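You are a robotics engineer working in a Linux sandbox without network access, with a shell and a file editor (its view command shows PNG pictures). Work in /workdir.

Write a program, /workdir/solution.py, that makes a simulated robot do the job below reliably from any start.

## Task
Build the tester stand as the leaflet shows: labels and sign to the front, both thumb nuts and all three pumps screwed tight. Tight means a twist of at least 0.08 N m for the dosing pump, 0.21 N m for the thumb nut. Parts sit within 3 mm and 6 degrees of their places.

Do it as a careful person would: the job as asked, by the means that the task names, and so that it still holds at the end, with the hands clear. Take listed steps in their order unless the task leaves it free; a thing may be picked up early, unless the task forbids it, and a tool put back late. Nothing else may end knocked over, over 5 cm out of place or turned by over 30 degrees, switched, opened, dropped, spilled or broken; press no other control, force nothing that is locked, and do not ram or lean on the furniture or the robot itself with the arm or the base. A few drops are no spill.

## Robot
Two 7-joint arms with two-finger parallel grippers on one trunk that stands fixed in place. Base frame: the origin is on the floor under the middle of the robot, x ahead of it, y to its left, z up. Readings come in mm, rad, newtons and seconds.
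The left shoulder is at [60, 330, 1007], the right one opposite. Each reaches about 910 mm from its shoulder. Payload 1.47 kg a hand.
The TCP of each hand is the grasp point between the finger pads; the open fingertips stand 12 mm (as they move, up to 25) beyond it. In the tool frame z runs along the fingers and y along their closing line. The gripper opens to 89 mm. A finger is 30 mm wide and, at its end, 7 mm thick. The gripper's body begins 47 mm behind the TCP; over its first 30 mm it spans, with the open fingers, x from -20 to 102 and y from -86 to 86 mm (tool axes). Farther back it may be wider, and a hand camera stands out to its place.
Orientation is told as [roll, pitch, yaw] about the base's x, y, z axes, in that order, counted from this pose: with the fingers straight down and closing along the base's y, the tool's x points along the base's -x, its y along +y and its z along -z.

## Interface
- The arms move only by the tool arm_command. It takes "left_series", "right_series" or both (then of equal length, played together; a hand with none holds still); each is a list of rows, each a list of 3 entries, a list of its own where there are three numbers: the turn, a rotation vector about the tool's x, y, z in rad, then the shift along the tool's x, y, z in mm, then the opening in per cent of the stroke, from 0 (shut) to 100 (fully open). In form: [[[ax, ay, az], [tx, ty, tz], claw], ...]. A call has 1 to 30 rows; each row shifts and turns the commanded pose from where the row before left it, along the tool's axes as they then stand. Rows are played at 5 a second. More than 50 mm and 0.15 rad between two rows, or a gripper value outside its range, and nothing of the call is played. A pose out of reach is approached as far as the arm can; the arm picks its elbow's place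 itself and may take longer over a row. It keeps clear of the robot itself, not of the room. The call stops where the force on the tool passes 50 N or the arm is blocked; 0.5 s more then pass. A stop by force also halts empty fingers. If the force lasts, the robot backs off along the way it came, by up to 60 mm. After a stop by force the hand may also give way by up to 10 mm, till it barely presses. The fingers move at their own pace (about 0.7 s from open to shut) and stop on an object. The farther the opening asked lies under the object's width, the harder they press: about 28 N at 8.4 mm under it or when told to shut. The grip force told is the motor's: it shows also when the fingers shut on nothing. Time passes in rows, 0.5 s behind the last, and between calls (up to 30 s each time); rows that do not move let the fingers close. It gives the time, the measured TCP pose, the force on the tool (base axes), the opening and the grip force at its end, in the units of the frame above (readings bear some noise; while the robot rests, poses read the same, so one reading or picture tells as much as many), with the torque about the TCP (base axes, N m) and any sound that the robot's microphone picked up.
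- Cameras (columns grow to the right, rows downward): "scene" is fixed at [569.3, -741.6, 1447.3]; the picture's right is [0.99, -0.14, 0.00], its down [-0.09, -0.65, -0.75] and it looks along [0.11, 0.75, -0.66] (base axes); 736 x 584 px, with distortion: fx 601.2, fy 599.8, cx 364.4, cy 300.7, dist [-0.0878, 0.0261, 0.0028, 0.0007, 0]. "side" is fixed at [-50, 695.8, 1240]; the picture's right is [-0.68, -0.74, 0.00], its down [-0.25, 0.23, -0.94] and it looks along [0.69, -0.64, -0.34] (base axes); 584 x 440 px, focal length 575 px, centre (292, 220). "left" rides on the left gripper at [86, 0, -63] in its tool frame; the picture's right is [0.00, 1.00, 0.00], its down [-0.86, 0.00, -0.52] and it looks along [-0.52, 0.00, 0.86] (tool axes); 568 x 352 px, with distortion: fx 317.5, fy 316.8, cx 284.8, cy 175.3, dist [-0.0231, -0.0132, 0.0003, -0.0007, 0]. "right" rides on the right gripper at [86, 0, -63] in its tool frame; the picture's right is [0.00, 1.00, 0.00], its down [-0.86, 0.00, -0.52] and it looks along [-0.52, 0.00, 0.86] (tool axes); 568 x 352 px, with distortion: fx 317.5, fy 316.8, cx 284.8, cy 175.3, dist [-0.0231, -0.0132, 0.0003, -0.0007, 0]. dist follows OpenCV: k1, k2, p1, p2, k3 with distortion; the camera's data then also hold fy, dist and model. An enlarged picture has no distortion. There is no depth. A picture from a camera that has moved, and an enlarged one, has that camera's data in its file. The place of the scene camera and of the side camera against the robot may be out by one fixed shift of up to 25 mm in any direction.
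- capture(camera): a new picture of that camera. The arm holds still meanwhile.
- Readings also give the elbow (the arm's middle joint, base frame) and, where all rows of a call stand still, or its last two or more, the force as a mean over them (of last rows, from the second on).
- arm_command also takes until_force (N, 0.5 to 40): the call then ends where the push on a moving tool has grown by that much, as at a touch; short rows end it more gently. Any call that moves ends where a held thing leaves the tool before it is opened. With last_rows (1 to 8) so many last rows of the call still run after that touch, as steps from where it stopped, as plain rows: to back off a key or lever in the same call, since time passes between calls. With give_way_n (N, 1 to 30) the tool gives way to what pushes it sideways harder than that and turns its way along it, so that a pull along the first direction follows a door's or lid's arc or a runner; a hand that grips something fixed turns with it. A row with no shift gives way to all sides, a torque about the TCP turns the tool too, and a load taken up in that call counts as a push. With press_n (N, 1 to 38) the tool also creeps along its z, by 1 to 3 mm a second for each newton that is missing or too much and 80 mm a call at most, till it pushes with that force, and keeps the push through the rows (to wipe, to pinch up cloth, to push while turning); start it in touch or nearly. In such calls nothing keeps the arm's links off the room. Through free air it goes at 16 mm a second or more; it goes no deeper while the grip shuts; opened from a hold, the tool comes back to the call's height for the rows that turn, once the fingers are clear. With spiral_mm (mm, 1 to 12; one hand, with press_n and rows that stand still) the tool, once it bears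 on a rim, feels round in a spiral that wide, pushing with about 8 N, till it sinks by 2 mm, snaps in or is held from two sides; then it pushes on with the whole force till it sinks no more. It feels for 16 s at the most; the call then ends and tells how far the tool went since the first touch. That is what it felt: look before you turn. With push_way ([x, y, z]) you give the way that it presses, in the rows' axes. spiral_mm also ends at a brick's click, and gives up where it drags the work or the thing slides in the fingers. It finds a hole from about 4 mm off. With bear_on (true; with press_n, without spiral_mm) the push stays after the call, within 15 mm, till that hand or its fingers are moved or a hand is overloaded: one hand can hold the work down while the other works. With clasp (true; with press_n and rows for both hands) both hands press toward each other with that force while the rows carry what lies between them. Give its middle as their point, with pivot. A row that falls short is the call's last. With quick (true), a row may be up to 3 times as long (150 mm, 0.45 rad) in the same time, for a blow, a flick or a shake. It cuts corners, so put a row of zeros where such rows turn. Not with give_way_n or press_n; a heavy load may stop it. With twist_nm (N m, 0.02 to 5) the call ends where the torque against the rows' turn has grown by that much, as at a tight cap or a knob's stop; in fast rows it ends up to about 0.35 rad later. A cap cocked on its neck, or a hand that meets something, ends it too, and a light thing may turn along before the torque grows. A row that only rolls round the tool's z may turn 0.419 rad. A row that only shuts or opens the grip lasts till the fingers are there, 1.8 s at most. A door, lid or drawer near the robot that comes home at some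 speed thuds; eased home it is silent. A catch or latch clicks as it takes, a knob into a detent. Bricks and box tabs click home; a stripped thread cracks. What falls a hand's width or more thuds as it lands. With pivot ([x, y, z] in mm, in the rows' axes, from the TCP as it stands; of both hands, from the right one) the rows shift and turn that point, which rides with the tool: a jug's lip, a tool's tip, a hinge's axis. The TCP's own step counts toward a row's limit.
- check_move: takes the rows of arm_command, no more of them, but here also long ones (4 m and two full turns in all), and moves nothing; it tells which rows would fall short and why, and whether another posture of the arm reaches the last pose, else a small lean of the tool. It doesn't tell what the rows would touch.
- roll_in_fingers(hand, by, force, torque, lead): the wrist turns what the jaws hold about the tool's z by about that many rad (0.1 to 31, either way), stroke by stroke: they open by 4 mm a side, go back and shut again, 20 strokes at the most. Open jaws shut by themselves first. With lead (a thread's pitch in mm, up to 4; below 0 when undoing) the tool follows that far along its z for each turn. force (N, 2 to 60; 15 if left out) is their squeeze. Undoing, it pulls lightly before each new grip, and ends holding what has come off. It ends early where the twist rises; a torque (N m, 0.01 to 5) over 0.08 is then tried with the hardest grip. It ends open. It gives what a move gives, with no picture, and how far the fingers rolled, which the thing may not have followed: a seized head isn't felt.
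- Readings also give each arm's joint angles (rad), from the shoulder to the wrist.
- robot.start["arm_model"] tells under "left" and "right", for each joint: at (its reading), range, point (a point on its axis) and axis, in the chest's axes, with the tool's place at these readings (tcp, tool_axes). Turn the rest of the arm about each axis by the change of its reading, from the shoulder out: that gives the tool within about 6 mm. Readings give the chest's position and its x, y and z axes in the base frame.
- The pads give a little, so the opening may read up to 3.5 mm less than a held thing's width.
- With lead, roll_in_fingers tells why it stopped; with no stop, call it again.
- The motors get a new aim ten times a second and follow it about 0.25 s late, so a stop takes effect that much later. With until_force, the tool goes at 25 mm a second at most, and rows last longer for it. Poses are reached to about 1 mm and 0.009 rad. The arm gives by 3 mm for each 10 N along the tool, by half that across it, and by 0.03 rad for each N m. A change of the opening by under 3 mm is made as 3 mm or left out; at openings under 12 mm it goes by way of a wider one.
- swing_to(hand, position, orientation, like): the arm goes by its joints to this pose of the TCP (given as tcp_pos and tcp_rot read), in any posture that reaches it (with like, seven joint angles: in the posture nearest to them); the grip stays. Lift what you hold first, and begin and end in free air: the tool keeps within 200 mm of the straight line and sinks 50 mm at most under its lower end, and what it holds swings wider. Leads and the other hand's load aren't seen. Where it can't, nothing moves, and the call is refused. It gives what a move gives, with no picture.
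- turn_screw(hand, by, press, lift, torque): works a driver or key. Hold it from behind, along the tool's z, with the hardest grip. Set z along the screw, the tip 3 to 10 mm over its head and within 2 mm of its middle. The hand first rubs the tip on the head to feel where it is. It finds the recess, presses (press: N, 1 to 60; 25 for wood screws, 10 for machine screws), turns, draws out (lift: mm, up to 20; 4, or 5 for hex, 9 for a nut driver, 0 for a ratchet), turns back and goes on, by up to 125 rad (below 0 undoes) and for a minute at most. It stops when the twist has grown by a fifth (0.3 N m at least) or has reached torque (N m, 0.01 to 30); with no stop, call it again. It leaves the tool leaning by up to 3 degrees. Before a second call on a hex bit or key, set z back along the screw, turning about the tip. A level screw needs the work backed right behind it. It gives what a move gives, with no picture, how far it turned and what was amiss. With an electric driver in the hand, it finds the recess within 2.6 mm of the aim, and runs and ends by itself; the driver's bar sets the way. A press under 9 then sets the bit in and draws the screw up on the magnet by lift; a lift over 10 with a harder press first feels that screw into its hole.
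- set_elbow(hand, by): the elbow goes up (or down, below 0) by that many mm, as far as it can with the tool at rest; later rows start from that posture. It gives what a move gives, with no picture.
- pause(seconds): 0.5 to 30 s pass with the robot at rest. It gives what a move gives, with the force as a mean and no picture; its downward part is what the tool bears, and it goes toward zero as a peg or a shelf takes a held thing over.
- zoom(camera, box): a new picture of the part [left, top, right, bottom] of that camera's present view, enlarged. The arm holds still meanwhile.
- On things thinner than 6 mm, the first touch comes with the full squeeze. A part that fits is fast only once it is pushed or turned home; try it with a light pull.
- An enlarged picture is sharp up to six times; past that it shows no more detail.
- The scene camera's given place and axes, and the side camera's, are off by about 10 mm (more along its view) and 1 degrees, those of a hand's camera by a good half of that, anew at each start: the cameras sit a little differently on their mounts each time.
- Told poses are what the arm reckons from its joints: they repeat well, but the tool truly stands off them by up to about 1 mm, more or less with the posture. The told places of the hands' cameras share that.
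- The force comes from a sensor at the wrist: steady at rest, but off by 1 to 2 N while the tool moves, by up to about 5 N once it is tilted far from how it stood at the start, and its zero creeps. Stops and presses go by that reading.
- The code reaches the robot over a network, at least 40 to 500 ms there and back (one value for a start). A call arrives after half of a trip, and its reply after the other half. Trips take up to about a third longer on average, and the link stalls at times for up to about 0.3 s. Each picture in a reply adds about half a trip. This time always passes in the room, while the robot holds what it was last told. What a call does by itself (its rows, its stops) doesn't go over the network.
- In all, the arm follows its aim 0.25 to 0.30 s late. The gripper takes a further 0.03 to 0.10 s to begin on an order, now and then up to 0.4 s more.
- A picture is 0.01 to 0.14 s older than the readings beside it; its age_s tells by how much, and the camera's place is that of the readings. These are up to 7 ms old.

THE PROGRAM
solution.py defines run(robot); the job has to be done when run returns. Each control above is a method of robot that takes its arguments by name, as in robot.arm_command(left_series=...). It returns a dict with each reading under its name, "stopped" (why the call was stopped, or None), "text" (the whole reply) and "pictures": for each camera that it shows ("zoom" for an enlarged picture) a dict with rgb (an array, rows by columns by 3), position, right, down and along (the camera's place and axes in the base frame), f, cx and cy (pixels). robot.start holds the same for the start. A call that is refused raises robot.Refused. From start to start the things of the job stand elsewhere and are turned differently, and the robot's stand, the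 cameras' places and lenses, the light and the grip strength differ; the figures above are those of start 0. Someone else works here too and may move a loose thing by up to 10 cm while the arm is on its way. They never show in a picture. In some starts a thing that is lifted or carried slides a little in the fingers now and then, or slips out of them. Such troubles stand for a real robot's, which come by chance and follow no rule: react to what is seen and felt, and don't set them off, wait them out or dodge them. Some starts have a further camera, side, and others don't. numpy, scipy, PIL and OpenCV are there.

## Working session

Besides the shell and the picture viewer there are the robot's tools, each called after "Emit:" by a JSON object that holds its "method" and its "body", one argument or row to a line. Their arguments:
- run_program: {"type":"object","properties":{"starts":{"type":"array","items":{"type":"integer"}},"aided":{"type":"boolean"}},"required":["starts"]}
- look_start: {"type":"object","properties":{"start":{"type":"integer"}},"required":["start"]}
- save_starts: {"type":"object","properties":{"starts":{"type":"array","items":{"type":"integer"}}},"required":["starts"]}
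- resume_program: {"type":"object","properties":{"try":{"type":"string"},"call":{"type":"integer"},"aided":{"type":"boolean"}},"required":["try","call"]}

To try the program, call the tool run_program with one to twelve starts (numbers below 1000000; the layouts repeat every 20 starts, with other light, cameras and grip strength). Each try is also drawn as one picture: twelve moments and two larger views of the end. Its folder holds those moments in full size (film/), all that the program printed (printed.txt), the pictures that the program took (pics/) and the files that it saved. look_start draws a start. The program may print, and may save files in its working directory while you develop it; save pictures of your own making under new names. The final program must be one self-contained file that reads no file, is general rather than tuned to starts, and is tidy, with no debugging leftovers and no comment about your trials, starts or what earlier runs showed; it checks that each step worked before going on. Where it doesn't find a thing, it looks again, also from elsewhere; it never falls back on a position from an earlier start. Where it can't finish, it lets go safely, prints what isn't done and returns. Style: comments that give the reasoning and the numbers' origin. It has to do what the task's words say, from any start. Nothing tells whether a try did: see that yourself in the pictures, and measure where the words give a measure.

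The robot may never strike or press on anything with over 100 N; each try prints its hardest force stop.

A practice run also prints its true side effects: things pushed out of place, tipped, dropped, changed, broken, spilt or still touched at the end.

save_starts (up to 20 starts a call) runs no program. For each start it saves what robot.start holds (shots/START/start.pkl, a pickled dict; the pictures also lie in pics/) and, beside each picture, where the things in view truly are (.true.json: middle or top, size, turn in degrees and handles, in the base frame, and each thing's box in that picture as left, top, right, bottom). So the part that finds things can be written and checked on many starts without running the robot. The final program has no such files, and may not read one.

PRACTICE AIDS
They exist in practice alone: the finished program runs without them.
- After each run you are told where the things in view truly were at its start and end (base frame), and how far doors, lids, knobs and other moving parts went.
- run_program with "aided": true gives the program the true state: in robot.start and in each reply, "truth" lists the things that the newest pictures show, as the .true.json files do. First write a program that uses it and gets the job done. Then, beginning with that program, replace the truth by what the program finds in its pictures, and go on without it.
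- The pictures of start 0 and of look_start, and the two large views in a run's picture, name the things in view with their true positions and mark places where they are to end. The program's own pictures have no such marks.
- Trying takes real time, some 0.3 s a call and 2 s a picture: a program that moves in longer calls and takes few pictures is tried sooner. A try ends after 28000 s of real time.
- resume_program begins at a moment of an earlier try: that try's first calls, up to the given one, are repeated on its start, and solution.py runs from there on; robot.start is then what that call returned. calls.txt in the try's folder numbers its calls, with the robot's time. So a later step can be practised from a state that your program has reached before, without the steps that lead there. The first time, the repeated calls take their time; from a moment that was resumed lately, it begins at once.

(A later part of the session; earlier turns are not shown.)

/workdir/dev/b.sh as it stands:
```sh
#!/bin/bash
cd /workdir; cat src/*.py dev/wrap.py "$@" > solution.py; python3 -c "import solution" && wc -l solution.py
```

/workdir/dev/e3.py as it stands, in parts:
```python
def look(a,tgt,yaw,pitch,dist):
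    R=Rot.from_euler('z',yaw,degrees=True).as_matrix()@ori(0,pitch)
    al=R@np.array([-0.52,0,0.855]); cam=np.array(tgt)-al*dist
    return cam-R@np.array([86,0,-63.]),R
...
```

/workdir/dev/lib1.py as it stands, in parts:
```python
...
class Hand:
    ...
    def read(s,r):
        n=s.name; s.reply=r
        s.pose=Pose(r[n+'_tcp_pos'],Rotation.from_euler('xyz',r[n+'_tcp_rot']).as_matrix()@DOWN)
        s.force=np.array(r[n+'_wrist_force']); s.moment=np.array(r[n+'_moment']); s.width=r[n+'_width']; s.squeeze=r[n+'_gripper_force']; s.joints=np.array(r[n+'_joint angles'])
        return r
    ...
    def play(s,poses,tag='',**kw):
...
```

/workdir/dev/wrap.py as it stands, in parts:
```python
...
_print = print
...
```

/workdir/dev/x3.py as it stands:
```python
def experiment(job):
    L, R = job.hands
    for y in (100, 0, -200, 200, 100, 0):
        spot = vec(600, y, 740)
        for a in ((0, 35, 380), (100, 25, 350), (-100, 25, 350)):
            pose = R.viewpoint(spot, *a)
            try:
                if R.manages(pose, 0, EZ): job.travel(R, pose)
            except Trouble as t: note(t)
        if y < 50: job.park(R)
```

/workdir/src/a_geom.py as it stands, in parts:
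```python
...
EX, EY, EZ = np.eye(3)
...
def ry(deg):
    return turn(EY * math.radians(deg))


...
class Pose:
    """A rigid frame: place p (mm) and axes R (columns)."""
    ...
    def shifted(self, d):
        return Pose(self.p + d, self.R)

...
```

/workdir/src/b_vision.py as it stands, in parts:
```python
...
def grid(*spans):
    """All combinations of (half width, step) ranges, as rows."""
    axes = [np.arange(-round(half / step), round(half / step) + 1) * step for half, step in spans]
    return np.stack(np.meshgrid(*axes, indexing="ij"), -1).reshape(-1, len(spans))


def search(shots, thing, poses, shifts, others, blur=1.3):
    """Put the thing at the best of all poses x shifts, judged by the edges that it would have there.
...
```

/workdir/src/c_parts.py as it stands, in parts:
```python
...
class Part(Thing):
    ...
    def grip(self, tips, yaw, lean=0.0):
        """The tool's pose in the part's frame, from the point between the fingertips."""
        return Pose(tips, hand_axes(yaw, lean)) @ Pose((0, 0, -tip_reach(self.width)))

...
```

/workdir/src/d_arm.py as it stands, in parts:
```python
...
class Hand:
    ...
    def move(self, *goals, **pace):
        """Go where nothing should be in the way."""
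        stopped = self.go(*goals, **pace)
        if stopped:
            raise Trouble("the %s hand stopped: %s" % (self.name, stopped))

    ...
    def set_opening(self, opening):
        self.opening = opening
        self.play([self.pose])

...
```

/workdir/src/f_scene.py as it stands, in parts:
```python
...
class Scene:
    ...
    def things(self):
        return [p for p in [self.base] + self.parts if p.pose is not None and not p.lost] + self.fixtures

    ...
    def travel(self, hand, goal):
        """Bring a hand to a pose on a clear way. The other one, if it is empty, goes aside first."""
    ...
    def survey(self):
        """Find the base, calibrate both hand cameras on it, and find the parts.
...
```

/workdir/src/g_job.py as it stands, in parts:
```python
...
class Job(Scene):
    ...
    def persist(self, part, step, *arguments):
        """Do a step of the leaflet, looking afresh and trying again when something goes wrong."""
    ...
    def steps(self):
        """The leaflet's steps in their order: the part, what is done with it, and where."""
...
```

```bash
cd /workdir; dev/T 060_start2 692 715 m | cut -c1-200 | grep -v "^  File\|^    [a-z]"; echo; dev/T 060_start3 1128 1146 m | cut -c1-200| grep -v "^  File\|^    [a-z]"; echo; dev/T 060_start4 1232 1260 m | cut -c1-200| grep -v "^  File\|^    [a-z]"
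```

```text
692 r n=2  (708.1, -1.5, 922.5; yaw -167.9, tilt 5.6) F[-0.2  0.2 -0.2] M[-0.01 -0.01 -0.04] w=42.8
693 r n=13 {'until_force': 4.0} (708.0, -1.3, 877.2; yaw -167.9, tilt 3.8) F[ 0.   0.3 -0.2] M[-0.04  0.01 -0.04] w=42.8
694 r n=1  (708.0, -1.3, 877.4; yaw -167.9, tilt 3.8) F[-0.1  0.2  0. ] M[-0.03 -0.01 -0.04] w=30.4
695 r n=18 {'press_n': 2.0} (708.4, -1.2, 879.2; yaw 12.3, tilt 3.6) F[0.4 1.6 2.6] M[ 0.07  0.07 -0.06] w=30.8
696 r n=1  (708.1, -1.2, 876.7; yaw 12.3, tilt 3.6) F[0.  0.3 0.1] M[-0.03  0.02 -0.04] w=42.8
697 r n=4  (708.0, -2.1, 927.2; yaw 12.1, tilt 5.5) F[-0.2  0.2 -0.2] M[-0.04 -0.01 -0.04] w=42.8
698 r n=25  (707.5, -2.5, 947.0; yaw -167.4, tilt 6.7) F[ 0.4  0.1 -0.1] M[-0.01  0.08 -0.03] w=42.8
699 capt r shot 93
700 r n=2  (707.5, -1.2, 922.3; yaw -167.6, tilt 5.7) F[0.1 0.  0.2] M[ 0.    0.04 -0.04] w=42.8
701 r n=13 {'until_force': 4.0} (708.7, -1.8, 878.1; yaw -167.5, tilt 3.7) F[-0.1  0.  -0.3] M[ 0.01 -0.01 -0.04] w=42.8
702 r n=1  (708.7, -1.8, 878.3; yaw -167.6, tilt 3.7) F[-0.1  0.1 -0.2] M[-0.03 -0.01 -0.03] w=30.4
703 r n=7 {'press_n': 2.0} (709.2, -1.4, 878.7; yaw -110.0, tilt 3.7) F[-0.5  0.   3.2] M[-0.03  0.08 -0.03] w=30.4
704 r n=1  (709.2, -1.3, 876.3; yaw -110.5, tilt 3.2) F[-0.1  0.3 -0.1] M[-0.04  0.02 -0.03] w=42.3
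705 r n=4  (705.8, -1.3, 926.8; yaw -110.6, tilt 5.8) F[ 0.1  0.3 -0.4] M[-0.03  0.03 -0.04] w=42.3
706 r n=25  (703.0, -32.9, 978.6; yaw 75.2, tilt 13.8) F[-0.1  0.  -0.3] M[ 0.01  0.01 -0.05] w=88.3
707 capt r shot 94
   # refine ('dosing pump', (10.3, 0.2, 113.0; yaw 103.0, tilt 0.0)) 0.79 
   # nozzle 103.0 0.79
708 r n=30  (708.8, -0.5, 946.8; yaw -69.5, tilt 7.0) F[ 0.3  0.1 -0.4] M[-0.01  0.06 -0.05] w=42.8
709 capt r shot 95
710 r n=2  (707.6, -1.6, 921.4; yaw -69.6, tilt 5.7) F[-0.7  0.3 -1.1] M[-0.02 -0.07 -0.05] w=42.8
711 r n=13 {'until_force': 4.0} (708.5, -1.6, 916.6; yaw -69.6, tilt 5.1) F[-0.2  0.  -0.2] M[ 0.   -0.02 -0.04] w=42.8 STOP row 5 (right hand): touch
712 r n=2  (708.7, -1.4, 918.0; yaw -69.6, tilt 5.1) F[-0.2  0.  -0.4] M[-0.01 -0.02 -0.04] w=42.8
713 r n=22 {'until_force': 4.0} (707.9, -1.8, 916.0; yaw -69.6, tilt 5.1) F[-0.4  0.2  0.5] M[-0.09  0.01 -0.04] w=42.8 STOP row 5 (right hand): touch
   # Traceback (most recent call last):
    _run(_Spy(robot))
    ~~~~^^^^^^^^^^^^^
    ~~~~~~~~~~~~~~^^^^^^^^^^^^^^^^
    ~~~~~~~~~~~~~~~~~~^^^^^^^^^^^^^^^^^^^^^^^^^^^^^^^^^^^^^^^^^^^^^^^^^^^^^^^^^^
<run_path>.Trouble: the fingers met something above the dosing pump

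1128 r n=1  (708.8, -70.8, 875.5; yaw 6.7, tilt 0.3) F[ 0.  -0.1 -1. ] M[0.04 0.   0.  ] w=42.8
1129 r n=4  (708.5, -71.2, 925.5; yaw 6.8, tilt 0.3) F[ 0.  -0.1 -1.1] M[ 0.06 -0.02  0.  ] w=42.8
1130 r n=9  (709.4, -71.1, 925.7; yaw -173.3, tilt 0.1) F[-0.1 -0.1 -1.1] M[ 0.04 -0.02  0.01] w=42.8
1131 r n=2  (709.5, -71.0, 923.2; yaw -173.2, tilt 0.3) F[-0.1 -0.2 -1. ] M[ 0.05 -0.02  0.01] w=42.8
1132 r n=13 {'until_force': 4.0} (709.5, -71.0, 875.3; yaw -173.2, tilt 0.2) F[ 0.  -0.1 -1. ] M[ 0.05 -0.01  0.02] w=42.8
1133 r n=1  (709.5, -71.1, 876.4; yaw -173.1, tilt 0.2) F[0.2 0.5 1.3] M[0.1  0.01 0.01] w=30.4
1134 r n=6 {'press_n': 2.0} (710.0, -71.9, 876.5; yaw -122.1, tilt 0.2) F[-0.2 -0.1  2.8] M[0.06 0.   0.01] w=30.4
1135 r n=1  (709.8, -71.7, 875.3; yaw -122.1, tilt 0.2) F[-0.1 -0.3 -1. ] M[ 0.07 -0.03  0.  ] w=42.8
1136 r n=4  (709.9, -71.2, 925.7; yaw -122.1, tilt 0.2) F[ 0.  -0.1 -1. ] M[ 0.07 -0.01  0.  ] w=42.8
1137 r n=23  (699.2, -108.2, 971.6; yaw 74.8, tilt 13.8) F[-0.1 -0.3 -1.4] M[ 0.13 -0.03  0.  ] w=88.8
1138 capt r shot 99
   # refine ('dosing pump', (9.5, -72.5, 113.0; yaw 100.1, tilt 0.0)) 0.96 
   # nozzle 100.1 0.96
1139 r n=30  (710.2, -69.6, 946.9; yaw -72.2, tilt 1.3) F[-0.1  0.1 -1.5] M[ 0.02 -0.02  0.01] w=42.8
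1140 capt r shot 100
1141 r n=2  (710.9, -71.5, 921.5; yaw -72.3, tilt 0.3) F[ 0.   0.  -1.1] M[0.04 0.02 0.  ] w=42.8
1142 r n=13 {'until_force': 4.0} (710.2, -71.2, 914.0; yaw -72.3, tilt 0.3) F[-0.2 -0.4 -0.5] M[0.05 0.01 0.01] w=43.2 STOP row 5 (right hand): touch
1143 r n=2  (710.2, -71.3, 915.8; yaw -72.3, tilt 0.3) F[ 0.  -0.2 -1.2] M[ 0.07 -0.02  0.  ] w=42.8
1144 r n=21 {'until_force': 4.0} (710.0, -71.7, 914.2; yaw -72.3, tilt 0.3) F[-0.2 -0.4 -0.4] M[ 0.05  0.02 -0.01] w=43.2 STOP row 4 (right hand): touch
   # Traceback (most recent call last):
    _run(_Spy(robot))
    ~~~~^^^^^^^^^^^^^
    ~~~~~~~~~~~~~~^^^^^^^^^^^^^^^^
    ~~~~~~~~~~~~~~~~~~^^^^^^^^^^^^^^^^^^^^^^^^^^^^^^^^^^^^^^^^^^^^^^^^^^^^^^^^^^
<run_path>.Trouble: the fingers met something above the dosing pump

1232 r n=2  (707.3, -1.7, 920.4; yaw -85.6, tilt 5.2) F[-1.4  0.3  0. ] M[-0.06 -0.2  -0.02] w=43.2
1233 r n=12 {'until_force': 4.0} (708.8, -2.8, 877.0; yaw -85.9, tilt 3.6) F[-1.1  0.3  0. ] M[-0.05 -0.18 -0.02] w=43.2
1234 r n=1  (708.7, -2.8, 877.0; yaw -85.9, tilt 3.4) F[-1.6  0.4  0.1] M[-0.05 -0.18 -0.02] w=30.8
1235 r n=2 {'until_force': 6.0} (708.7, -2.7, 880.9; yaw -85.9, tilt 3.5) F[-1.   0.1 -0.1] M[-0.05 -0.17 -0.02] w=30.8
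1236 r n=9  (707.9, -3.5, 881.6; yaw -171.4, tilt 3.6) F[-1.5 -0.4  2.9] M[-0.07 -0.17 -0.01] w=30.8
1237 r n=3 {'until_force': 4.0} (708.2, -2.6, 881.9; yaw -171.2, tilt 3.4) F[-1.9 -0.2  1.2] M[-0.06 -0.16  0.  ] w=30.8 STOP row 3 (right hand): touch
1238 r n=2  (708.2, -2.7, 883.8; yaw -171.0, tilt 3.6) F[-1.2  0.1 -0.2] M[-0.03 -0.2  -0.01] w=30.8
1239 r n=5 {'until_force': 4.0} (708.3, -2.6, 881.9; yaw -171.6, tilt 3.6) F[-1.2  0.1  0.1] M[-0.03 -0.2   0.  ] w=30.8 STOP row 5 (right hand): touch
1240 r n=1  (708.3, -2.6, 881.9; yaw -171.6, tilt 3.6) F[-1.4  0.3 -0.2] M[-0.06 -0.23 -0.01] w=42.8
1241 r n=5  (707.1, -3.9, 951.8; yaw -171.5, tilt 6.9) F[-1.2  0.3  0.1] M[-0.06 -0.19 -0.02] w=42.8
1242 r n=17  (698.1, -39.3, 973.2; yaw 75.0, tilt 14.1) F[-1.3  0.3  0.1] M[-0.07 -0.19 -0.08] w=88.8
1243 capt r shot 172
   # refine ('dosing pump', (13.0, -0.4, 113.0; yaw -30.0, tilt 0.0)) 0.62 
   # nozzle -30.0 0.62
1244 r n=13  (708.5, -0.5, 947.1; yaw 157.9, tilt 6.8) F[-1.  0.  0.] M[-0.04 -0.16 -0.02] w=43.2
1245 capt r shot 173
1246 r n=2  (707.0, -1.8, 919.9; yaw 157.2, tilt 5.2) F[-1.2  0.2 -0.6] M[-0.03 -0.2  -0.02] w=42.8
1247 r n=12 {'until_force': 4.0} (709.0, -1.9, 878.5; yaw 157.6, tilt 3.6) F[-1.2  0.3  0.1] M[-0.06 -0.19 -0.03] w=42.8
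1248 r n=1  (708.9, -1.8, 878.3; yaw 157.6, tilt 3.5) F[-1.2  0.3  0.1] M[-0.06 -0.17 -0.03] w=30.8
1249 r n=2 {'until_force': 6.0} (708.9, -1.8, 882.5; yaw 157.6, tilt 3.5) F[-1.4  0.3 -0.4] M[-0.06 -0.21 -0.04] w=30.8
1250 r n=4  (708.0, -1.2, 882.4; yaw -170.6, tilt 3.7) F[-1.5  0.1 -0.1] M[-0.03 -0.23 -0.03] w=30.8
1251 r n=3 {'until_force': 4.0} (709.5, -2.1, 878.7; yaw -170.7, tilt 3.7) F[-1.5  0.2  0.8] M[-0.03 -0.17 -0.02] w=30.8
1252 r n=1  (709.4, -2.5, 878.2; yaw -170.7, tilt 3.7) F[-1.4  0.2 -0.1] M[-0.04 -0.22 -0.02] w=42.8
1253 r n=5  (708.2, -4.8, 948.4; yaw -170.7, tilt 6.7) F[-1.3  0.4 -0.2] M[-0.07 -0.19 -0.04] w=42.8
1254 r n=17  (698.3, -37.6, 973.9; yaw 74.9, tilt 14.3) F[-1.3 -0.1  0.1] M[-0.02 -0.2  -0.07] w=88.8
1255 capt r shot 174
   # refine ('dosing pump', (11.9, -0.7, 113.0; yaw -1.1, tilt 0.0)) 0.42 
   # nozzle -1.1 0.42
1256 r n=16  (480.5, -399.7, 1021.7; yaw -179.9, tilt 0.2) F[-1.   0.2 -0.2] M[-0.04 -0.14 -0.02] w=88.8
1257 l n=16  (703.9, 24.7, 974.6; yaw -75.0, tilt 14.0) F[-0.2  1.3  0.6] M[-0.16 -0.02  0.  ] w=88.8
1258 capt l shot 175
   # refine ('dosing pump', (12.9, 0.8, 113.0; yaw 35.3, tilt 0.0)) 0.41 
   # nozzle 35.3 0.41
   # Traceback (most recent call last):
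    _run(_Spy(robot))
    ~~~~^^^^^^^^^^^^^
    ~~~~~~~~~~~~~~^^^^^^^^^^^^^^^^
          ~~~~~~~~~~~^^^^^^
                ~~^^^
<run_path>.Trouble: the nozzle of the dosing pump can't be made out
```

```bash
cd /workdir; for r in runs/053_*; do echo -n "$r: "; awk '/STEP sign/{k=1} k' $r/trace.txt | grep -E "# lean|# check|PRINT|# short" | sed 's/ *# //; s/ (.*//' | tr '\n' ';'; echo; done; awk '/STEP sign/{k=1} k' runs/053_start126/trace.txt | grep -v "# arc\|# align None" | sed 's/ q\[[^]]*\]//; s/ t=[0-9.]*//; s/arm_ //; s/ cpu [0-9.]*//; s/ M\[[^]]*\]//' | cut -c1-150 | sed -n 22,75p
```

```text
runs/053_start122: short sign 0 -1.3;lean -5.8 0.61;lean 5.0 0.75;lean 5.0 0.78;lean -0.8 0.85;check sign False 0.1 -0.3;PRINT The stand is built.;
runs/053_start126: short sign 0 -0.2;lean -5.8 0.51;lean 5.0 0.75;lean 2.5 0.81;lean 0.8 0.82;check sign False 2.0 -0.7;PRINT The stand is built.;
runs/053_start127: short sign 0 -0.0;lean -5.8 0.58;lean 5.0 0.76;lean -5.0 0.59;lean 5.0 0.73;lean 0.0 0.73;check sign False 0.2 -0.2;PRINT The stand is built.;
runs/053_start130: short sign 0 -0.6;lean -5.0 0.62;lean 5.0 0.71;lean -5.0 0.53;lean 0.0 0.76;check sign False 0.7 -0.6;PRINT The stand is built.;
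478 l n=6 {'until_force': 3.0} (753.0, -47.2, 937.2; yaw 90.1, tilt 49.1) F[1.  0.9 0.3] w=3.9 STOP stopped in row 6 (left hand): the force on the too
479 l n=2  (751.8, -47.7, 939.0; yaw 90.1, tilt 49.1) F[ 1.6  1.1 -0.6] w=3.9
480 l n=5 {'until_force': 3.0} (754.2, -46.2, 936.8; yaw 90.1, tilt 49.4) F[1.  0.1 0.6] w=3.9 STOP stopped in row 5 (left hand): the force on the too
481 l n=2  (752.9, -46.9, 938.6; yaw 90.1, tilt 49.3) F[ 1.5  0.9 -1.1] w=3.9
482 l n=5 {'until_force': 3.0} (754.4, -45.9, 936.8; yaw 90.1, tilt 49.6) F[1.3 0.4 0.7] w=3.9 STOP stopped in row 5 (left hand): the force on the too
   # short sign 0 -0.2
483 l n=1  (754.4, -46.0, 936.8; yaw 90.1, tilt 49.6) F[1.  0.2 0.4] w=16.1
484 l n=5  (751.8, -45.9, 1006.0; yaw 90.3, tilt 50.5) F[1.2 0.  0.2] w=16.1
485 l n=4  (758.9, 56.1, 981.0; yaw 90.0, tilt 50.1) F[0.9 0.  0.1] w=32.0
486 l n=5  (758.0, 55.9, 941.5; yaw 89.9, tilt 49.9) F[0.8 0.3 0.2] w=32.0
487 l n=10  (758.1, 55.8, 941.7; yaw 89.9, tilt 49.9) F[1.1 0.3 0.1] w=32.0
488 capt l shot 61
   # lean -5.8 0.51
489 l n=15  (770.6, 55.5, 941.3; yaw 89.8, tilt 50.0) F[0.8 0.3 0. ] w=32.0
490 l n=6  (758.1, 56.6, 941.2; yaw 89.9, tilt 49.8) F[ 0.9  0.2 -0.2] w=32.0
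491 l n=10  (758.1, 56.4, 941.1; yaw 89.9, tilt 49.8) F[ 0.9  0.1 -0.2] w=32.0
492 capt l shot 62
   # lean 5.0 0.75
493 l n=14  (745.0, 57.0, 941.5; yaw 89.6, tilt 50.2) F[0.7 0.  0.1] w=32.0
494 l n=6  (758.7, 55.5, 940.4; yaw 89.6, tilt 50.2) F[0.9 0.4 0. ] w=32.0
495 l n=10  (758.7, 55.6, 940.6; yaw 89.6, tilt 50.2) F[ 0.8  0.3 -0.3] w=32.0
496 capt l shot 63
   # lean 2.5 0.81
497 l n=15  (744.9, 55.5, 941.2; yaw 90.2, tilt 49.7) F[ 1.1  0.4 -0.4] w=32.0
498 l n=6  (757.4, 56.2, 940.7; yaw 90.2, tilt 50.3) F[0.9 0.1 0. ] w=32.0
499 l n=10  (757.4, 56.2, 940.8; yaw 90.2, tilt 50.3) F[ 0.9  0.1 -0.1] w=32.0
500 capt l shot 64
   # lean 0.8 0.82
501 l n=5  (759.0, 55.8, 1011.3; yaw 89.7, tilt 49.8) F[0.6 0.2 0. ] w=32.0
502 l n=18  (650.3, -2.1, 976.1; yaw -0.2, tilt 24.1) F[0.2 0.4 0. ] w=88.8
503 capt l shot 65
   # refine ('sign', (57.6, -0.3, 13.2; yaw -0.1, tilt 0.9)) 0.98 
   # check sign False 2.0 -0.7 (0.5, -0.3, -0.8; yaw -0.1, tilt 0.9)
   # PRINT The stand is built.
504 l n=26  (479.8, 400.0, 1021.7; yaw -179.9, tilt 0.2) F[1.2 0.9 0.4] w=88.8
```

```bash
cd /workdir; grep -ln "sign" dev/x*.py dev/s*.py dev/e*.py | tr '\n' ' '; echo; for f in dev/x3.py dev/x4.py dev/x5.py dev/x6.py; do grep -q sign $f && { echo "== $f"; cat $f; }; done | head -120; ls dev/old; grep -n "def set_upright" -A22 dev/old/*/g_job.py | grep -v "src_051" | cut -c1-170 | head -60
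```

```text
dev/x2.py dev/x4.py dev/x5.py dev/s3.py dev/e13.py dev/e14.py dev/e15.py 
== dev/x4.py
def experiment(job):
    h=job.hands[0]; R=h.robot
    def tr():
        r=R._r.capture(camera='scene')['truth']
        r=r['things'] if isinstance(r,dict) else r
        return [t for t in r if 'sign' in t['name']][0]['centre'][0]
    h.load=None; h.set_opening(24)
    up=Pose((756.5,57.7,939.6),hand_axes(90,-50)); X=lambda d:up.shifted(EX*d)
    for s in (1,-1):
        out=[]
        for end in (-2,-1.5,-1,-.5,0,.5,1)*2:
            h.move(X(-s*17),step=3.0); h.move(X(0),step=5.0); h.move(X(s*(10+end)),step=1.0); x=s*(h.pose(h.foot())[0]-756.5)-10
            h.move(X(0),step=3.0); R.pause(seconds=3); out.append('%.1f:%d'%(x,round(tr()-757)))
        _print(s,*out)
    mid=Pose((756.5,0,754)); G=Pose((0,57.7,939.6-754),hand_axes(90,-50))
    for yaw in (-2,2,-1.2,1.2):
        out=[]
        for dx in (0,.7,-.7,1.3,-1.3,0,.7,-.7):
            h.move(mid@Pose((dx,0,0))@G@Pose(R=G.R.T@rz(yaw)@G.R)); h.set_opening(-8)
            h.set_opening(24); R.pause(seconds=3); out.append(round(tr()-757))
        _print('skew',yaw,out)
== dev/x5.py
def experiment(job):
    h=job.hands[0]; R=h.robot
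    def tr():
        r=R._r.capture(camera='scene')['truth']
        r=r['things'] if isinstance(r,dict) else r
        return [t for t in r if 'sign' in t['name']][0]['centre'][0]
    h.load=None; h.set_opening(32)
    up=job.base.pose@Pose((SLOT,0,FLOOR))@job.sign.grip((0,37,171),90,-50); X=lambda d:up.shifted(EX*d)
    for w,slow in ((7,0),(9,0),(11,0),(9,1)):
        out=[]
        for s,dx in ((1,0),(-1,0),(1,1),(-1,1),(1,-1),(-1,-1),(1,0),(-1,0)):
            h.move(X(-s*19),step=3.0); h.move(X(dx),step=5.0); b=round(tr()-757)
            if slow:
                for o in (26,22,18,15,12): h.set_opening(o)
            h.set_opening(w); h.play([h.pose]*12); ww=h.width; m=round(tr()-757)
            h.set_opening(32); R.pause(seconds=2); out.append('%d>%d>%d'%(b,m,round(tr()-757)))
        _print(w,slow,ww,*out)
src_044
src_049
src_050a
src_051
dev/old/src_044/g_job.py:342:    def set_upright(self, sign, seat):
dev/old/src_044/g_job.py-343-        """Nudge the sign upright, where it stands on its own edge. Leaning in the slot's play, its middle is 5 mm off.
dev/old/src_044/g_job.py-344-
dev/old/src_044/g_job.py-345-        It tips over from 1.2 degrees on, so a finger brings it to just short of upright and lets it settle.
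dev/old/src_044/g_job.py-346-        """
dev/old/src_044/g_job.py-347-        sign.holder, sign.pose, gap = self.base, seat, 14.0      # leaning, its top is 10 mm off
dev/old/src_044/g_job.py-348-        astride = self.base.pose @ seat @ sign.grip((0, 37, 171), 90, -50)
dev/old/src_044/g_job.py-349-        hand = min(self.hands, key=lambda h: h.stretch(astride))
dev/old/src_044/g_job.py-350-        hand.opening = 2 * gap + sign.width
dev/old/src_044/g_job.py-351-        self.travel(hand, astride.up(40))
dev/old/src_044/g_job.py-352-        hand.move(astride, step=10.0)
dev/old/src_044/g_job.py-353-        for _ in range(TRIES):
dev/old/src_044/g_job.py-354-            hand.play([hand.pose] * 10)
dev/old/src_044/g_job.py-355-            leans = [seat @ Pose(R=ry(lean)) for lean in np.linspace(-3.5, 3.5, 15)]
dev/old/src_044/g_job.py-356-            share = search([hand.look()], sign, leans, grid((0, 1), (1.5, 1.5), (1.5, 1.5)), self.things())
dev/old/src_044/g_job.py-357-            off, sign.pose = sign.pose(sign.middle)[0] - seat.p[0], seat
dev/old/src_044/g_job.py-358-            note("lean", round(off, 1), round(share, 2))
dev/old/src_044/g_job.py-359-            if abs(off) < SHORT - 0.8:
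dev/old/src_044/g_job.py-360-                break
dev/old/src_044/g_job.py-361-            way = self.base.pose.R[:, 0] * -np.sign(off)
dev/old/src_044/g_job.py-362-            hand.move(astride.shifted(way * (gap - 1)), step=1.0)
dev/old/src_044/g_job.py-363-            hand.move(astride, step=3.0)
dev/old/src_044/g_job.py-364-        hand.move(astride.up(APPROACH), step=20.0)
--
dev/old/src_049/g_job.py:438:    def set_upright(self, sign, seat):
dev/old/src_049/g_job.py-439-        """Nudge the sign upright, where it stands on its own edge. Leaning in the slot's play, its middle is 5 mm off.
dev/old/src_049/g_job.py-440-
dev/old/src_049/g_job.py-441-        It tips over from 1.2 degrees on, so a finger brings it to just short of upright and lets it settle.
dev/old/src_049/g_job.py-442-        """
dev/old/src_049/g_job.py-443-        sign.holder, sign.pose, gap = self.base, seat, 14.0      # leaning, its top is 10 mm off
dev/old/src_049/g_job.py-444-        astride = self.base.pose @ seat @ sign.grip((0, 37, 171), 90, -50)
dev/old/src_049/g_job.py-445-        hand = min(self.hands, key=lambda h: h.stretch(astride))
dev/old/src_049/g_job.py-446-        hand.opening = 2 * gap + sign.width
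dev/old/src_049/g_job.py-447-        self.travel(hand, astride.up(40))
dev/old/src_049/g_job.py-448-        hand.move(astride, step=10.0)
dev/old/src_049/g_job.py-449-        for _ in range(TRIES):
dev/old/src_049/g_job.py-450-            hand.play([hand.pose] * 10)
dev/old/src_049/g_job.py-451-            leans = [seat @ Pose(R=ry(lean)) for lean in np.linspace(-3.5, 3.5, 15)]
dev/old/src_049/g_job.py-452-            share = search([hand.look()], sign, leans, grid((0, 1), (1.5, 1.5), (1.5, 1.5)), self.things())
dev/old/src_049/g_job.py-453-            off, sign.pose = sign.pose(sign.middle)[0] - seat.p[0], seat
dev/old/src_049/g_job.py-454-            note("lean", round(off, 1), round(share, 2))
dev/old/src_049/g_job.py-455-            if abs(off) < 1.2:      # the measure is good to about a millimetre
dev/old/src_049/g_job.py-456-                break
dev/old/src_049/g_job.py-457-            way = self.base.pose.R[:, 0] * -np.sign(off)
dev/old/src_049/g_job.py-458-            hand.move(astride.shifted(way * (gap - 1)), step=1.0)
dev/old/src_049/g_job.py-459-            hand.move(astride, step=3.0)
dev/old/src_049/g_job.py-460-        hand.move(astride.up(APPROACH), step=20.0)
--
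dev/old/src_050a/g_job.py:438:    def set_upright(self, sign, seat):
dev/old/src_050a/g_job.py-439-        """Nudge the sign upright, where it stands on its own edge. Leaning in the slot's play, its middle is 5 mm off.
dev/old/src_050a/g_job.py-440-
dev/old/src_050a/g_job.py-441-        It tips over from 1.2 degrees on, so a finger brings it to just short of upright and lets it settle.
dev/old/src_050a/g_job.py-442-        """
dev/old/src_050a/g_job.py-443-        sign.holder, sign.pose, gap = self.base, seat, 14.0      # leaning, its top is 10 mm off
dev/old/src_050a/g_job.py-444-        astride = self.base.pose @ seat @ sign.grip((0, 37, 171), 90, -50)
dev/old/src_050a/g_job.py-445-        hand = min(self.hands, key=lambda h: h.stretch(astride))
dev/old/src_050a/g_job.py-446-        hand.opening = 2 * gap + sign.width
dev/old/src_050a/g_job.py-447-        self.travel(hand, astride.up(40))
dev/old/src_050a/g_job.py-448-        hand.move(astride, step=10.0)
dev/old/src_050a/g_job.py-449-        for _ in range(TRIES):
```

```bash
cd /workdir; for r in runs/03[4-9]_* runs/04[0-2]_* runs/02[7-9]_* runs/03[01]_*; do if grep -q ">\|skew" $r/printed.txt; then echo "== $r"; cut -c1-220 $r/printed.txt | head -12; fi; done
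```

```text
== runs/037_start49
y+ [-5, 5, -5, -5, -5, 4] -2.5
y- [4, -5, 4, 5, -5, 4] 2.1
skew+ [4, -5, -5, -5, -5, -2] -0.2
skew- [5, -5, -2, 0, -2, 4] -0.2
y+skew [-5, -5, 4, -5, -5, 4] -3.0
y-skew [0, 0, 3, -5, -5, 4] 2.1
down [4, 5, -5, 5, -5, 4] -0.3
foot+ [-5, -5, -5, -5, 4, 5] -1.3
foot- [-1, 5, 4, 5, 4, -5] 0.0
calls 272 shots 0 wall 603
== runs/039_start49
1 -2.2:-5 -1.4:4 -0.6:0 -0.9:5 1.0:4 0.8:0 1.1:4 -1.7:4 -1.3:0 -1.2:0 -0.2:0 -0.1:0 0.7:5 1.1:4
-1 -2.6:0 -1.2:-5 -1.6:0 -0.9:-5 -0.5:0 0.4:-2 0.3:-5 -2.6:0 -1.7:0 -1.1:-5 -0.7:2 0.1:-5 0.6:-5 1.1:-5
skew -2 [-5, 0, 3, -5, -5, -2, 4, -5]
skew 2 [4, 5, 4, -4, 4, 1, -5, -5]
skew -1.2 [-5, -5, -1, 0, -1, 0, 5, -5]
skew 1.2 [5, -5, -5, -5, 0, 4, -5, -5]
calls 270 shots 0 wall 645
== runs/029_start41
[60] trouble: the right hand stopped: stopped in row 4 (right hand): the held thing left the tool; the commanded pose is now the measured one
[91] trouble: the orange bottle is not where it was
[96] trouble: the right hand stopped: fell short of its pose
[131] trouble: the fingers shut to 30.0 mm on the orange bottle
[154] trouble: the right hand stopped: fell short of its pose
[155] trouble: the right hand stopped: fell short of its pose
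Traceback (most recent call last):
  File "solution.py", line 1636, in run
    _run(_Spy(robot))
    ~~~~^^^^^^^^^^^^^
  File "solution.py", line 1571, in run
    job.persist(part, step, where)
== runs/029_start44
[41] trouble: the fingers met something above the drip tray
[58] trouble: the left hand stopped: fell short of its pose
[60] trouble: the left hand stopped: fell short of its pose
[62] trouble: the left hand stopped: fell short of its pose
[67] trouble: the left hand stopped: fell short of its pose
[69] trouble: the left hand stopped: fell short of its pose
Traceback (most recent call last):
  File "solution.py", line 1636, in run
    _run(_Spy(robot))
    ~~~~^^^^^^^^^^^^^
  File "solution.py", line 1571, in run
    job.persist(part, step, where)
```

```bash
cd /workdir; for r in runs/03[4-9]_* runs/04[0-2]_*; do echo "== $r"; cut -c1-200 $r/printed.txt | head -7; done | head -70
```

```text
== runs/034_start49
{'name': 'tester sign', 'centre': [755.0, 0.0, 849.0], 'size': [160.0, 4.0, 190.0], 'yaw': -90.0, 'tilt': 1, 'foot_top_z': [754.0, 944.0]}
0 0 757.7 [-0.7 -0.5 -0.6] 755.0 [757.0, 0.0, 849.0] 762.0 762.0
-1 0 756.6 [-0.4 -0.6 -0.6] 762.0 [757.0, 0.0, 849.0] 762.0 762.0
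-2 0 755.8 [-0.2 -0.6 -0.6] 762.0 [756.0, 0.0, 849.0] 752.0 752.0
1 0 758.5 [-1.2 -0.9 -0.5] 752.0 [758.0, 0.0, 849.0] 762.0 762.0
0 1 757.3 [-0.5 -0.5 -0.7] 762.0 [757.0, 0.0, 849.0] 762.0 762.0
-1 1 756.1 [-0.4 -0.6 -1.1] 762.0 [756.0, 0.0, 849.0] 752.0 752.0
== runs/035_start49
0 1 756.4 90.5 0.3 -0.08 755.0 757.0 757.0 757.0 849.0
0 -1 758.3 89.5 -1.1 0.15 757.0 757.0 762.0 762.0 849.0
-1 1 754.9 90.8 1.4 -0.27 762.0 756.0 762.0 762.0 849.0
1 1 756.9 90.7 0.0 -0.1 762.0 757.0 757.0 757.0 849.0
-1 -1 757.0 89.4 -0.8 0.12 757.0 757.0 762.0 762.0 849.0
1 -1 759.2 89.4 -1.9 0.26 762.0 758.0 752.0 752.0 849.0
0 2 754.9 91.2 1.2 -0.38 752.0 756.0 752.0 752.0 849.0
== runs/036_start49
2 1 1.0 2.7 752.0 761.0 762.0 762.0
2 -1 1.0 -1.8 762.0 756.0 752.0 752.0
1 1 1.0 1.7 752.0 758.0 762.0 762.0
1 -1 1.0 -0.9 762.0 756.0 752.0 752.0
3 1 1.0 3.4 752.0 762.0 762.0 762.0
3 -1 1.0 -3.0 762.0 755.0 755.0 755.0
0 1 1.0 -0.6 752.0 758.0 757.0 757.0
== runs/037_start49
y+ [-5, 5, -5, -5, -5, 4] -2.5
y- [4, -5, 4, 5, -5, 4] 2.1
skew+ [4, -5, -5, -5, -5, -2] -0.2
skew- [5, -5, -2, 0, -2, 4] -0.2
y+skew [-5, -5, 4, -5, -5, 4] -3.0
y-skew [0, 0, 3, -5, -5, 4] 2.1
down [4, 5, -5, 5, -5, 4] -0.3
== runs/038_start49
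57.7 1 7.2 -0.1:-5 0.8:5 1.0:5 2.3:-4 2.4:-4 2.7:5 -0.4:-5 -0.0:-5 0.6:5 2.6:0 3.2:5 3.1:2
57.7 -1 7.2 -0.2:4 0.1:4 1.3:-5 1.9:-2 2.2:-2 4.0:-5 0.3:4 -0.2:4 1.3:-5 1.6:4 2.9:-5 3.6:-2
25 1 7.5 0.1:5 1.4:-5 2.1:-4 2.5:5
25 -1 6.9 0.7:-5 2.3:-5 2.0:-2 2.8:-2
calls 194 shots 0 wall 425
== runs/039_start49
1 -2.2:-5 -1.4:4 -0.6:0 -0.9:5 1.0:4 0.8:0 1.1:4 -1.7:4 -1.3:0 -1.2:0 -0.2:0 -0.1:0 0.7:5 1.1:4
-1 -2.6:0 -1.2:-5 -1.6:0 -0.9:-5 -0.5:0 0.4:-2 0.3:-5 -2.6:0 -1.7:0 -1.1:-5 -0.7:2 0.1:-5 0.6:-5 1.1:-5
skew -2 [-5, 0, 3, -5, -5, -2, 4, -5]
skew 2 [4, 5, 4, -4, 4, 1, -5, -5]
skew -1.2 [-5, -5, -1, 0, -1, 0, 5, -5]
skew 1.2 [5, -5, -5, -5, 0, 4, -5, -5]
calls 270 shots 0 wall 645
== runs/040_start56
right [710.1, -126.2, 891.9] 26.0 313.6
[708.2, -126.3, 878.1] [1.5, -0.9, 0.6] 26.0 319.6 stopped in row 3 (right hand): it sank and bears again, or is held from two sides; the commanded pose is now the measured one
['stopped in row 3 (right hand): it sank and bears again, or is held from two sides; the commanded pose is now the measured one']
[708.2, -126.2, 878.1] [1.4, 0.0, 0.3]
== runs/041_start54
right [710.9, -76.6, 840.2] 42.9 144.4
[711.1, -77.7, 840.2] [-1.0, -1.3, 4.5] 42.9 161.9 None
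[]
[711.1, -77.8, 840.2] [-2.3, -1.4, 5.4]
== runs/042_start54
right [722.9, -609.6, 816.4] 18.9 908.6
[722.3, -607.9, 766.4] [1.6, 1.2, 5.1] 7.5 929.5 None
[]
[722.3, -607.9, 766.3] [1.6, 1.4, 5.1]
```

```bash
cd /workdir; cat > dev/x23.py <<'E'

def _run(robot):
    job = Job(robot); job.survey(); steps = list(job.steps())
    sign, _, seat = steps[-1]
    job.persist(sign, job.slot_in, seat)
    h = job.hands[0]
    def tr():
        r = robot._r.capture(camera='scene')['truth']
        r = r['things'] if isinstance(r, dict) else r
        return round([t for t in r if 'sign' in t['name']][0]['centre'][0] - 757)
    up = job.base.pose @ seat @ sign.grip((0, 37, 171), 90, -50); X = lambda d: up.shifted(EX * d)
    h.opening = 32.0
    job.travel(h, up.up(40)); h.move(up, step=10.0)
    for w, slow in ((7, 0), (9, 0), (11, 0), (7, 1), (9, 1)):
        out = []
        for s in (1, -1, 1, -1):
            h.move(X(-s * 19), step=3.0); h.move(X(0), step=5.0); b = tr()
            if slow:
                h.move(X(-s * 9), step=5.0); h.set_opening(w); h.move(X(0), step=1.0)
            else:
                h.set_opening(w)
            h.play([h.pose] * 12); ww = h.width; m = tr()
            h.set_opening(32); h.play([h.pose] * 10); out.append('%d>%d>%d' % (b, m, tr()))
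        _print(w, slow, ww, *out)
E
dev/b.sh dev/x23.py
```

```text
2225 solution.py
```

Emit:
{"method": "run_program", "body": {
  "starts": [0,1,2,3],
  "aided": true
}}

```text
start 0: the program ran to its end; ended at 389 s after 242 calls; force stops 0; side effects: none; picture: runs/061_start0/film.png
truly, at the start (base frame, mm): tester bottle middle [586.0, 307.0, 792.0], turned -70.0 degrees; tester bottle middle [567.0, 406.0, 792.0], turned -103.0 degrees; tester bottle middle [568.0, 216.0, 792.0], turned -81.0 degrees; locking plate middle [685.0, 330.0, 758.0], turned -90.0 degrees; drip tray middle [638.0, -281.0, 749.0], turned -87.0 degrees; tester sign middle [770.0, 290.0, 841.0], turned -90.0 degrees; dosing pump middle [748.0, -230.0, 812.0], turned -90.0 degrees; dosing pump middle [748.0, -300.0, 812.0], turned -90.0 degrees; dosing pump middle [748.0, -370.0, 812.0], turned -90.0 degrees; thumb nut middle [558.0, -235.0, 748.0], turned -74.0 degrees; thumb nut middle [586.0, -297.0, 748.0], turned -90.0 degrees
truly, at the end (base frame, mm): tester bottle middle [586.0, 307.0, 792.0], turned -70.0 degrees; tester bottle middle [567.0, 406.0, 792.0], turned -103.0 degrees; tester bottle middle [568.0, 216.0, 792.0], turned -81.0 degrees; locking plate middle [685.0, 330.0, 758.0], turned -90.0 degrees; drip tray middle [638.0, -281.0, 749.0], turned -87.0 degrees; tester sign middle [762.0, -1.0, 849.0], turned -90.0 degrees; dosing pump middle [748.0, -230.0, 812.0], turned -90.0 degrees; dosing pump middle [748.0, -300.0, 812.0], turned -90.0 degrees; dosing pump middle [748.0, -370.0, 812.0], turned -90.0 degrees; thumb nut middle [558.0, -235.0, 748.0], turned -74.0 degrees; thumb nut middle [586.0, -297.0, 748.0], turned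 -90.0 degrees; tester stand base middle [700.0, 0.0, 801.0], turned -90.0 degrees; leaflet middle [1039.0, -78.0, 873.0], turned -84.0 degrees
7 0 5.9 -5>1>5 5>0>0 -5>0>5 5>0>5
9 0 8.9 -5>0>5 5>-1>-5 -5>1>5 5>1>5
11 0 10.8 -5>-2>-5 5>-2>-2 -5>2>2 5>-2>-5
7 1 6.8 -5>0>0 5>0>5 -5>0>-5 5>0>5
9 1 9.7 -5>2>5 5>2>5 -5>-1>-5 5>2>5
calls 182 shots 13 wall 374

start 1: the program ran to its end; ended at 417 s after 248 calls; force stops 0; side effects: none; picture: runs/061_start1/film.png
truly, at the start (base frame, mm): tester bottle middle [608.0, 303.0, 792.0], turned -88.0 degrees; tester bottle middle [572.0, 406.0, 792.0], turned -137.0 degrees; tester bottle middle [577.0, 151.0, 792.0], turned -111.0 degrees; locking plate middle [685.0, 330.0, 758.0], turned -90.0 degrees; drip tray middle [664.0, -268.0, 749.0], turned -91.0 degrees; tester sign middle [770.0, 290.0, 841.0], turned -90.0 degrees; dosing pump middle [748.0, -230.0, 812.0], turned -90.0 degrees; dosing pump middle [748.0, -300.0, 812.0], turned -90.0 degrees; dosing pump middle [748.0, -370.0, 812.0], turned -90.0 degrees; thumb nut middle [583.0, -94.0, 748.0], turned -74.0 degrees; thumb nut middle [550.0, -201.0, 748.0], turned -91.0 degrees
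truly, at the end (base frame, mm): tester bottle middle [608.0, 303.0, 792.0], turned -88.0 degrees; tester bottle middle [572.0, 406.0, 792.0], turned -137.0 degrees; tester bottle middle [577.0, 151.0, 792.0], turned -111.0 degrees; locking plate middle [685.0, 330.0, 758.0], turned -90.0 degrees; drip tray middle [664.0, -268.0, 749.0], turned -91.0 degrees; tester sign middle [762.0, 0.0, 849.0], turned -90.0 degrees; dosing pump middle [748.0, -230.0, 812.0], turned -90.0 degrees; dosing pump middle [748.0, -300.0, 812.0], turned -90.0 degrees; dosing pump middle [748.0, -370.0, 812.0], turned -90.0 degrees; thumb nut middle [583.0, -94.0, 748.0], turned -74.0 degrees; thumb nut middle [550.0, -201.0, 748.0], turned -91.0 degrees; tester stand base middle [700.0, 0.0, 801.0], turned -90.0 degrees; leaflet middle [998.0, 82.0, 873.0], turned -99.0 degrees
7 0 7.9 -5>0>5 5>-1>-5 -5>-1>-5 5>1>5
9 0 10.1 -5>0>5 5>-2>-2 -5>1>2 5>-2>-2
11 0 10.8 -5>-2>-5 5>-2>-2 -5>0>0 5>-2>-2
7 1 6.7 -5>1>5 5>0>0 -5>0>5 5>0>-5
9 1 9.6 -5>-2>-5 5>0>0 -5>-2>-5 5>1>5
calls 188 shots 15 wall 396

start 2: the program ran to its end; ended at 377 s after 245 calls; force stops 0; side effects: none; picture: runs/061_start2/film.png
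truly, at the start (base frame, mm): tester bottle middle [580.0, 296.0, 792.0], turned -68.0 degrees; tester bottle middle [542.0, 411.0, 792.0], turned -118.0 degrees; tester bottle middle [553.0, 110.0, 792.0], turned -99.0 degrees; locking plate middle [685.0, 330.0, 758.0], turned -90.0 degrees; drip tray middle [615.0, -262.0, 749.0], turned -104.0 degrees; tester sign middle [770.0, 290.0, 841.0], turned -90.0 degrees; dosing pump middle [748.0, -230.0, 812.0], turned -90.0 degrees; dosing pump middle [748.0, -300.0, 812.0], turned -90.0 degrees; dosing pump middle [748.0, -370.0, 812.0], turned -90.0 degrees; thumb nut middle [542.0, -121.0, 748.0], turned -97.0 degrees; thumb nut middle [535.0, -291.0, 748.0], turned -105.0 degrees
truly, at the end (base frame, mm): tester bottle middle [580.0, 296.0, 792.0], turned -68.0 degrees; tester bottle middle [542.0, 411.0, 792.0], turned -118.0 degrees; tester bottle middle [553.0, 110.0, 792.0], turned -99.0 degrees; locking plate middle [685.0, 330.0, 758.0], turned -90.0 degrees; drip tray middle [615.0, -262.0, 749.0], turned -104.0 degrees; tester sign middle [762.0, 0.0, 849.0], turned -90.0 degrees; dosing pump middle [748.0, -230.0, 812.0], turned -90.0 degrees; dosing pump middle [748.0, -300.0, 812.0], turned -90.0 degrees; dosing pump middle [748.0, -370.0, 812.0], turned -90.0 degrees; thumb nut middle [542.0, -121.0, 748.0], turned -97.0 degrees; thumb nut middle [535.0, -291.0, 748.0], turned -105.0 degrees; tester stand base middle [700.0, 0.0, 801.0], turned -90.0 degrees; leaflet middle [1045.0, 23.0, 873.0], turned -100.0 degrees
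7 0 6.0 -5>1>5 5>0>0 -5>0>0 5>0>5
9 0 9.7 -5>0>2 5>1>5 -5>-2>-5 5>1>5
11 0 10.3 -5>-2>-5 5>-2>-2 -5>2>2 5>-2>-2
7 1 6.4 -5>0>5 5>0>0 -5>0>0 5>0>0
9 1 8.5 -5>-1>-5 5>0>-2 -5>0>0 5>1>5
calls 185 shots 14 wall 365

start 3: the program ran to its end; ended at 434 s after 245 calls; force stops 0; side effects: none; picture: runs/061_start3/film.png
truly, at the start (base frame, mm): tester bottle middle [586.0, 312.0, 792.0], turned -93.0 degrees; tester bottle middle [540.0, 410.0, 792.0], turned -113.0 degrees; tester bottle middle [560.0, 209.0, 792.0], turned -81.0 degrees; locking plate middle [685.0, 330.0, 758.0], turned -90.0 degrees; drip tray middle [611.0, -264.0, 749.0], turned -87.0 degrees; tester sign middle [770.0, 290.0, 841.0], turned -90.0 degrees; dosing pump middle [748.0, -230.0, 812.0], turned -90.0 degrees; dosing pump middle [748.0, -300.0, 812.0], turned -90.0 degrees; dosing pump middle [748.0, -370.0, 812.0], turned -90.0 degrees; thumb nut middle [548.0, -218.0, 748.0], turned -116.0 degrees; thumb nut middle [543.0, -270.0, 748.0], turned -105.0 degrees; tester stand base middle [700.0, 0.0, 801.0], turned -90.0 degrees
truly, at the end (base frame, mm): tester bottle middle [586.0, 312.0, 792.0], turned -93.0 degrees; tester bottle middle [540.0, 410.0, 792.0], turned -113.0 degrees; tester bottle middle [560.0, 209.0, 792.0], turned -81.0 degrees; locking plate middle [685.0, 330.0, 758.0], turned -90.0 degrees; drip tray middle [611.0, -264.0, 749.0], turned -87.0 degrees; tester sign middle [762.0, -1.0, 849.0], turned -90.0 degrees; dosing pump middle [748.0, -230.0, 812.0], turned -90.0 degrees; dosing pump middle [748.0, -300.0, 812.0], turned -90.0 degrees; dosing pump middle [748.0, -370.0, 812.0], turned -90.0 degrees; thumb nut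 middle [548.0, -218.0, 748.0], turned -116.0 degrees; thumb nut middle [543.0, -270.0, 748.0], turned -105.0 degrees; tester stand base middle [700.0, 0.0, 801.0], turned -90.0 degrees; leaflet middle [988.0, 24.0, 873.0], turned -86.0 degrees
7 0 6.0 -5>1>5 5>-1>-5 -5>1>5 5>0>0
9 0 8.1 -5>0>5 5>1>5 -5>1>5 5>0>-5
11 0 11.3 -5>2>2 5>-2>-2 -5>-2>-5 5>-2>-2
7 1 7.6 -5>0>5 5>0>0 -5>-1>-5 5>-1>-5
9 1 8.1 -5>-1>-5 5>-1>-5 -5>1>5 5>1>5
calls 185 shots 14 wall 401
```

```bash
cd /workdir; python3 - <<'E'
s=open('dev/x23.py').read()
i=s.index('    for w, slow in')
s=s[:i]+'''    def measure():
        leans = [seat @ Pose(R=ry(lean)) for lean in np.linspace(-3.5, 3.5, 29)]
        search([h.look()], sign, leans, grid((0, 1), (1.5, 1.5), (1.5, 1.5)), job.things())
        off, sign.pose = sign.pose(sign.middle)[0] - seat.p[0], seat
        return off
    for w, dx in ((11, 1), (11, 2), (13, 1), (13, 2), (9, 2), (9, 3.5)):
        out = []
        for s in (1, -1, 1, -1):
            h.move(X(-s * 19), step=3.0); h.move(X(s * dx), step=5.0)
            h.set_opening(w); h.play([h.pose] * 8); m = tr()
            h.set_opening(32); h.play([h.pose] * 10); a = tr()
            if abs(a) < 4:
                robot.pause(seconds=30); out.append('%d>%d>%d(%.1f)' % (s * m, s * a, s * tr(), s * measure()))
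            else:
                out.append('%d>%d' % (s * m, s * a))
        _print(w, dx, *out)
'''
open('dev/x23.py','w').write(s)
E
dev/b.sh dev/x23.py
```

```text
2230 solution.py
```

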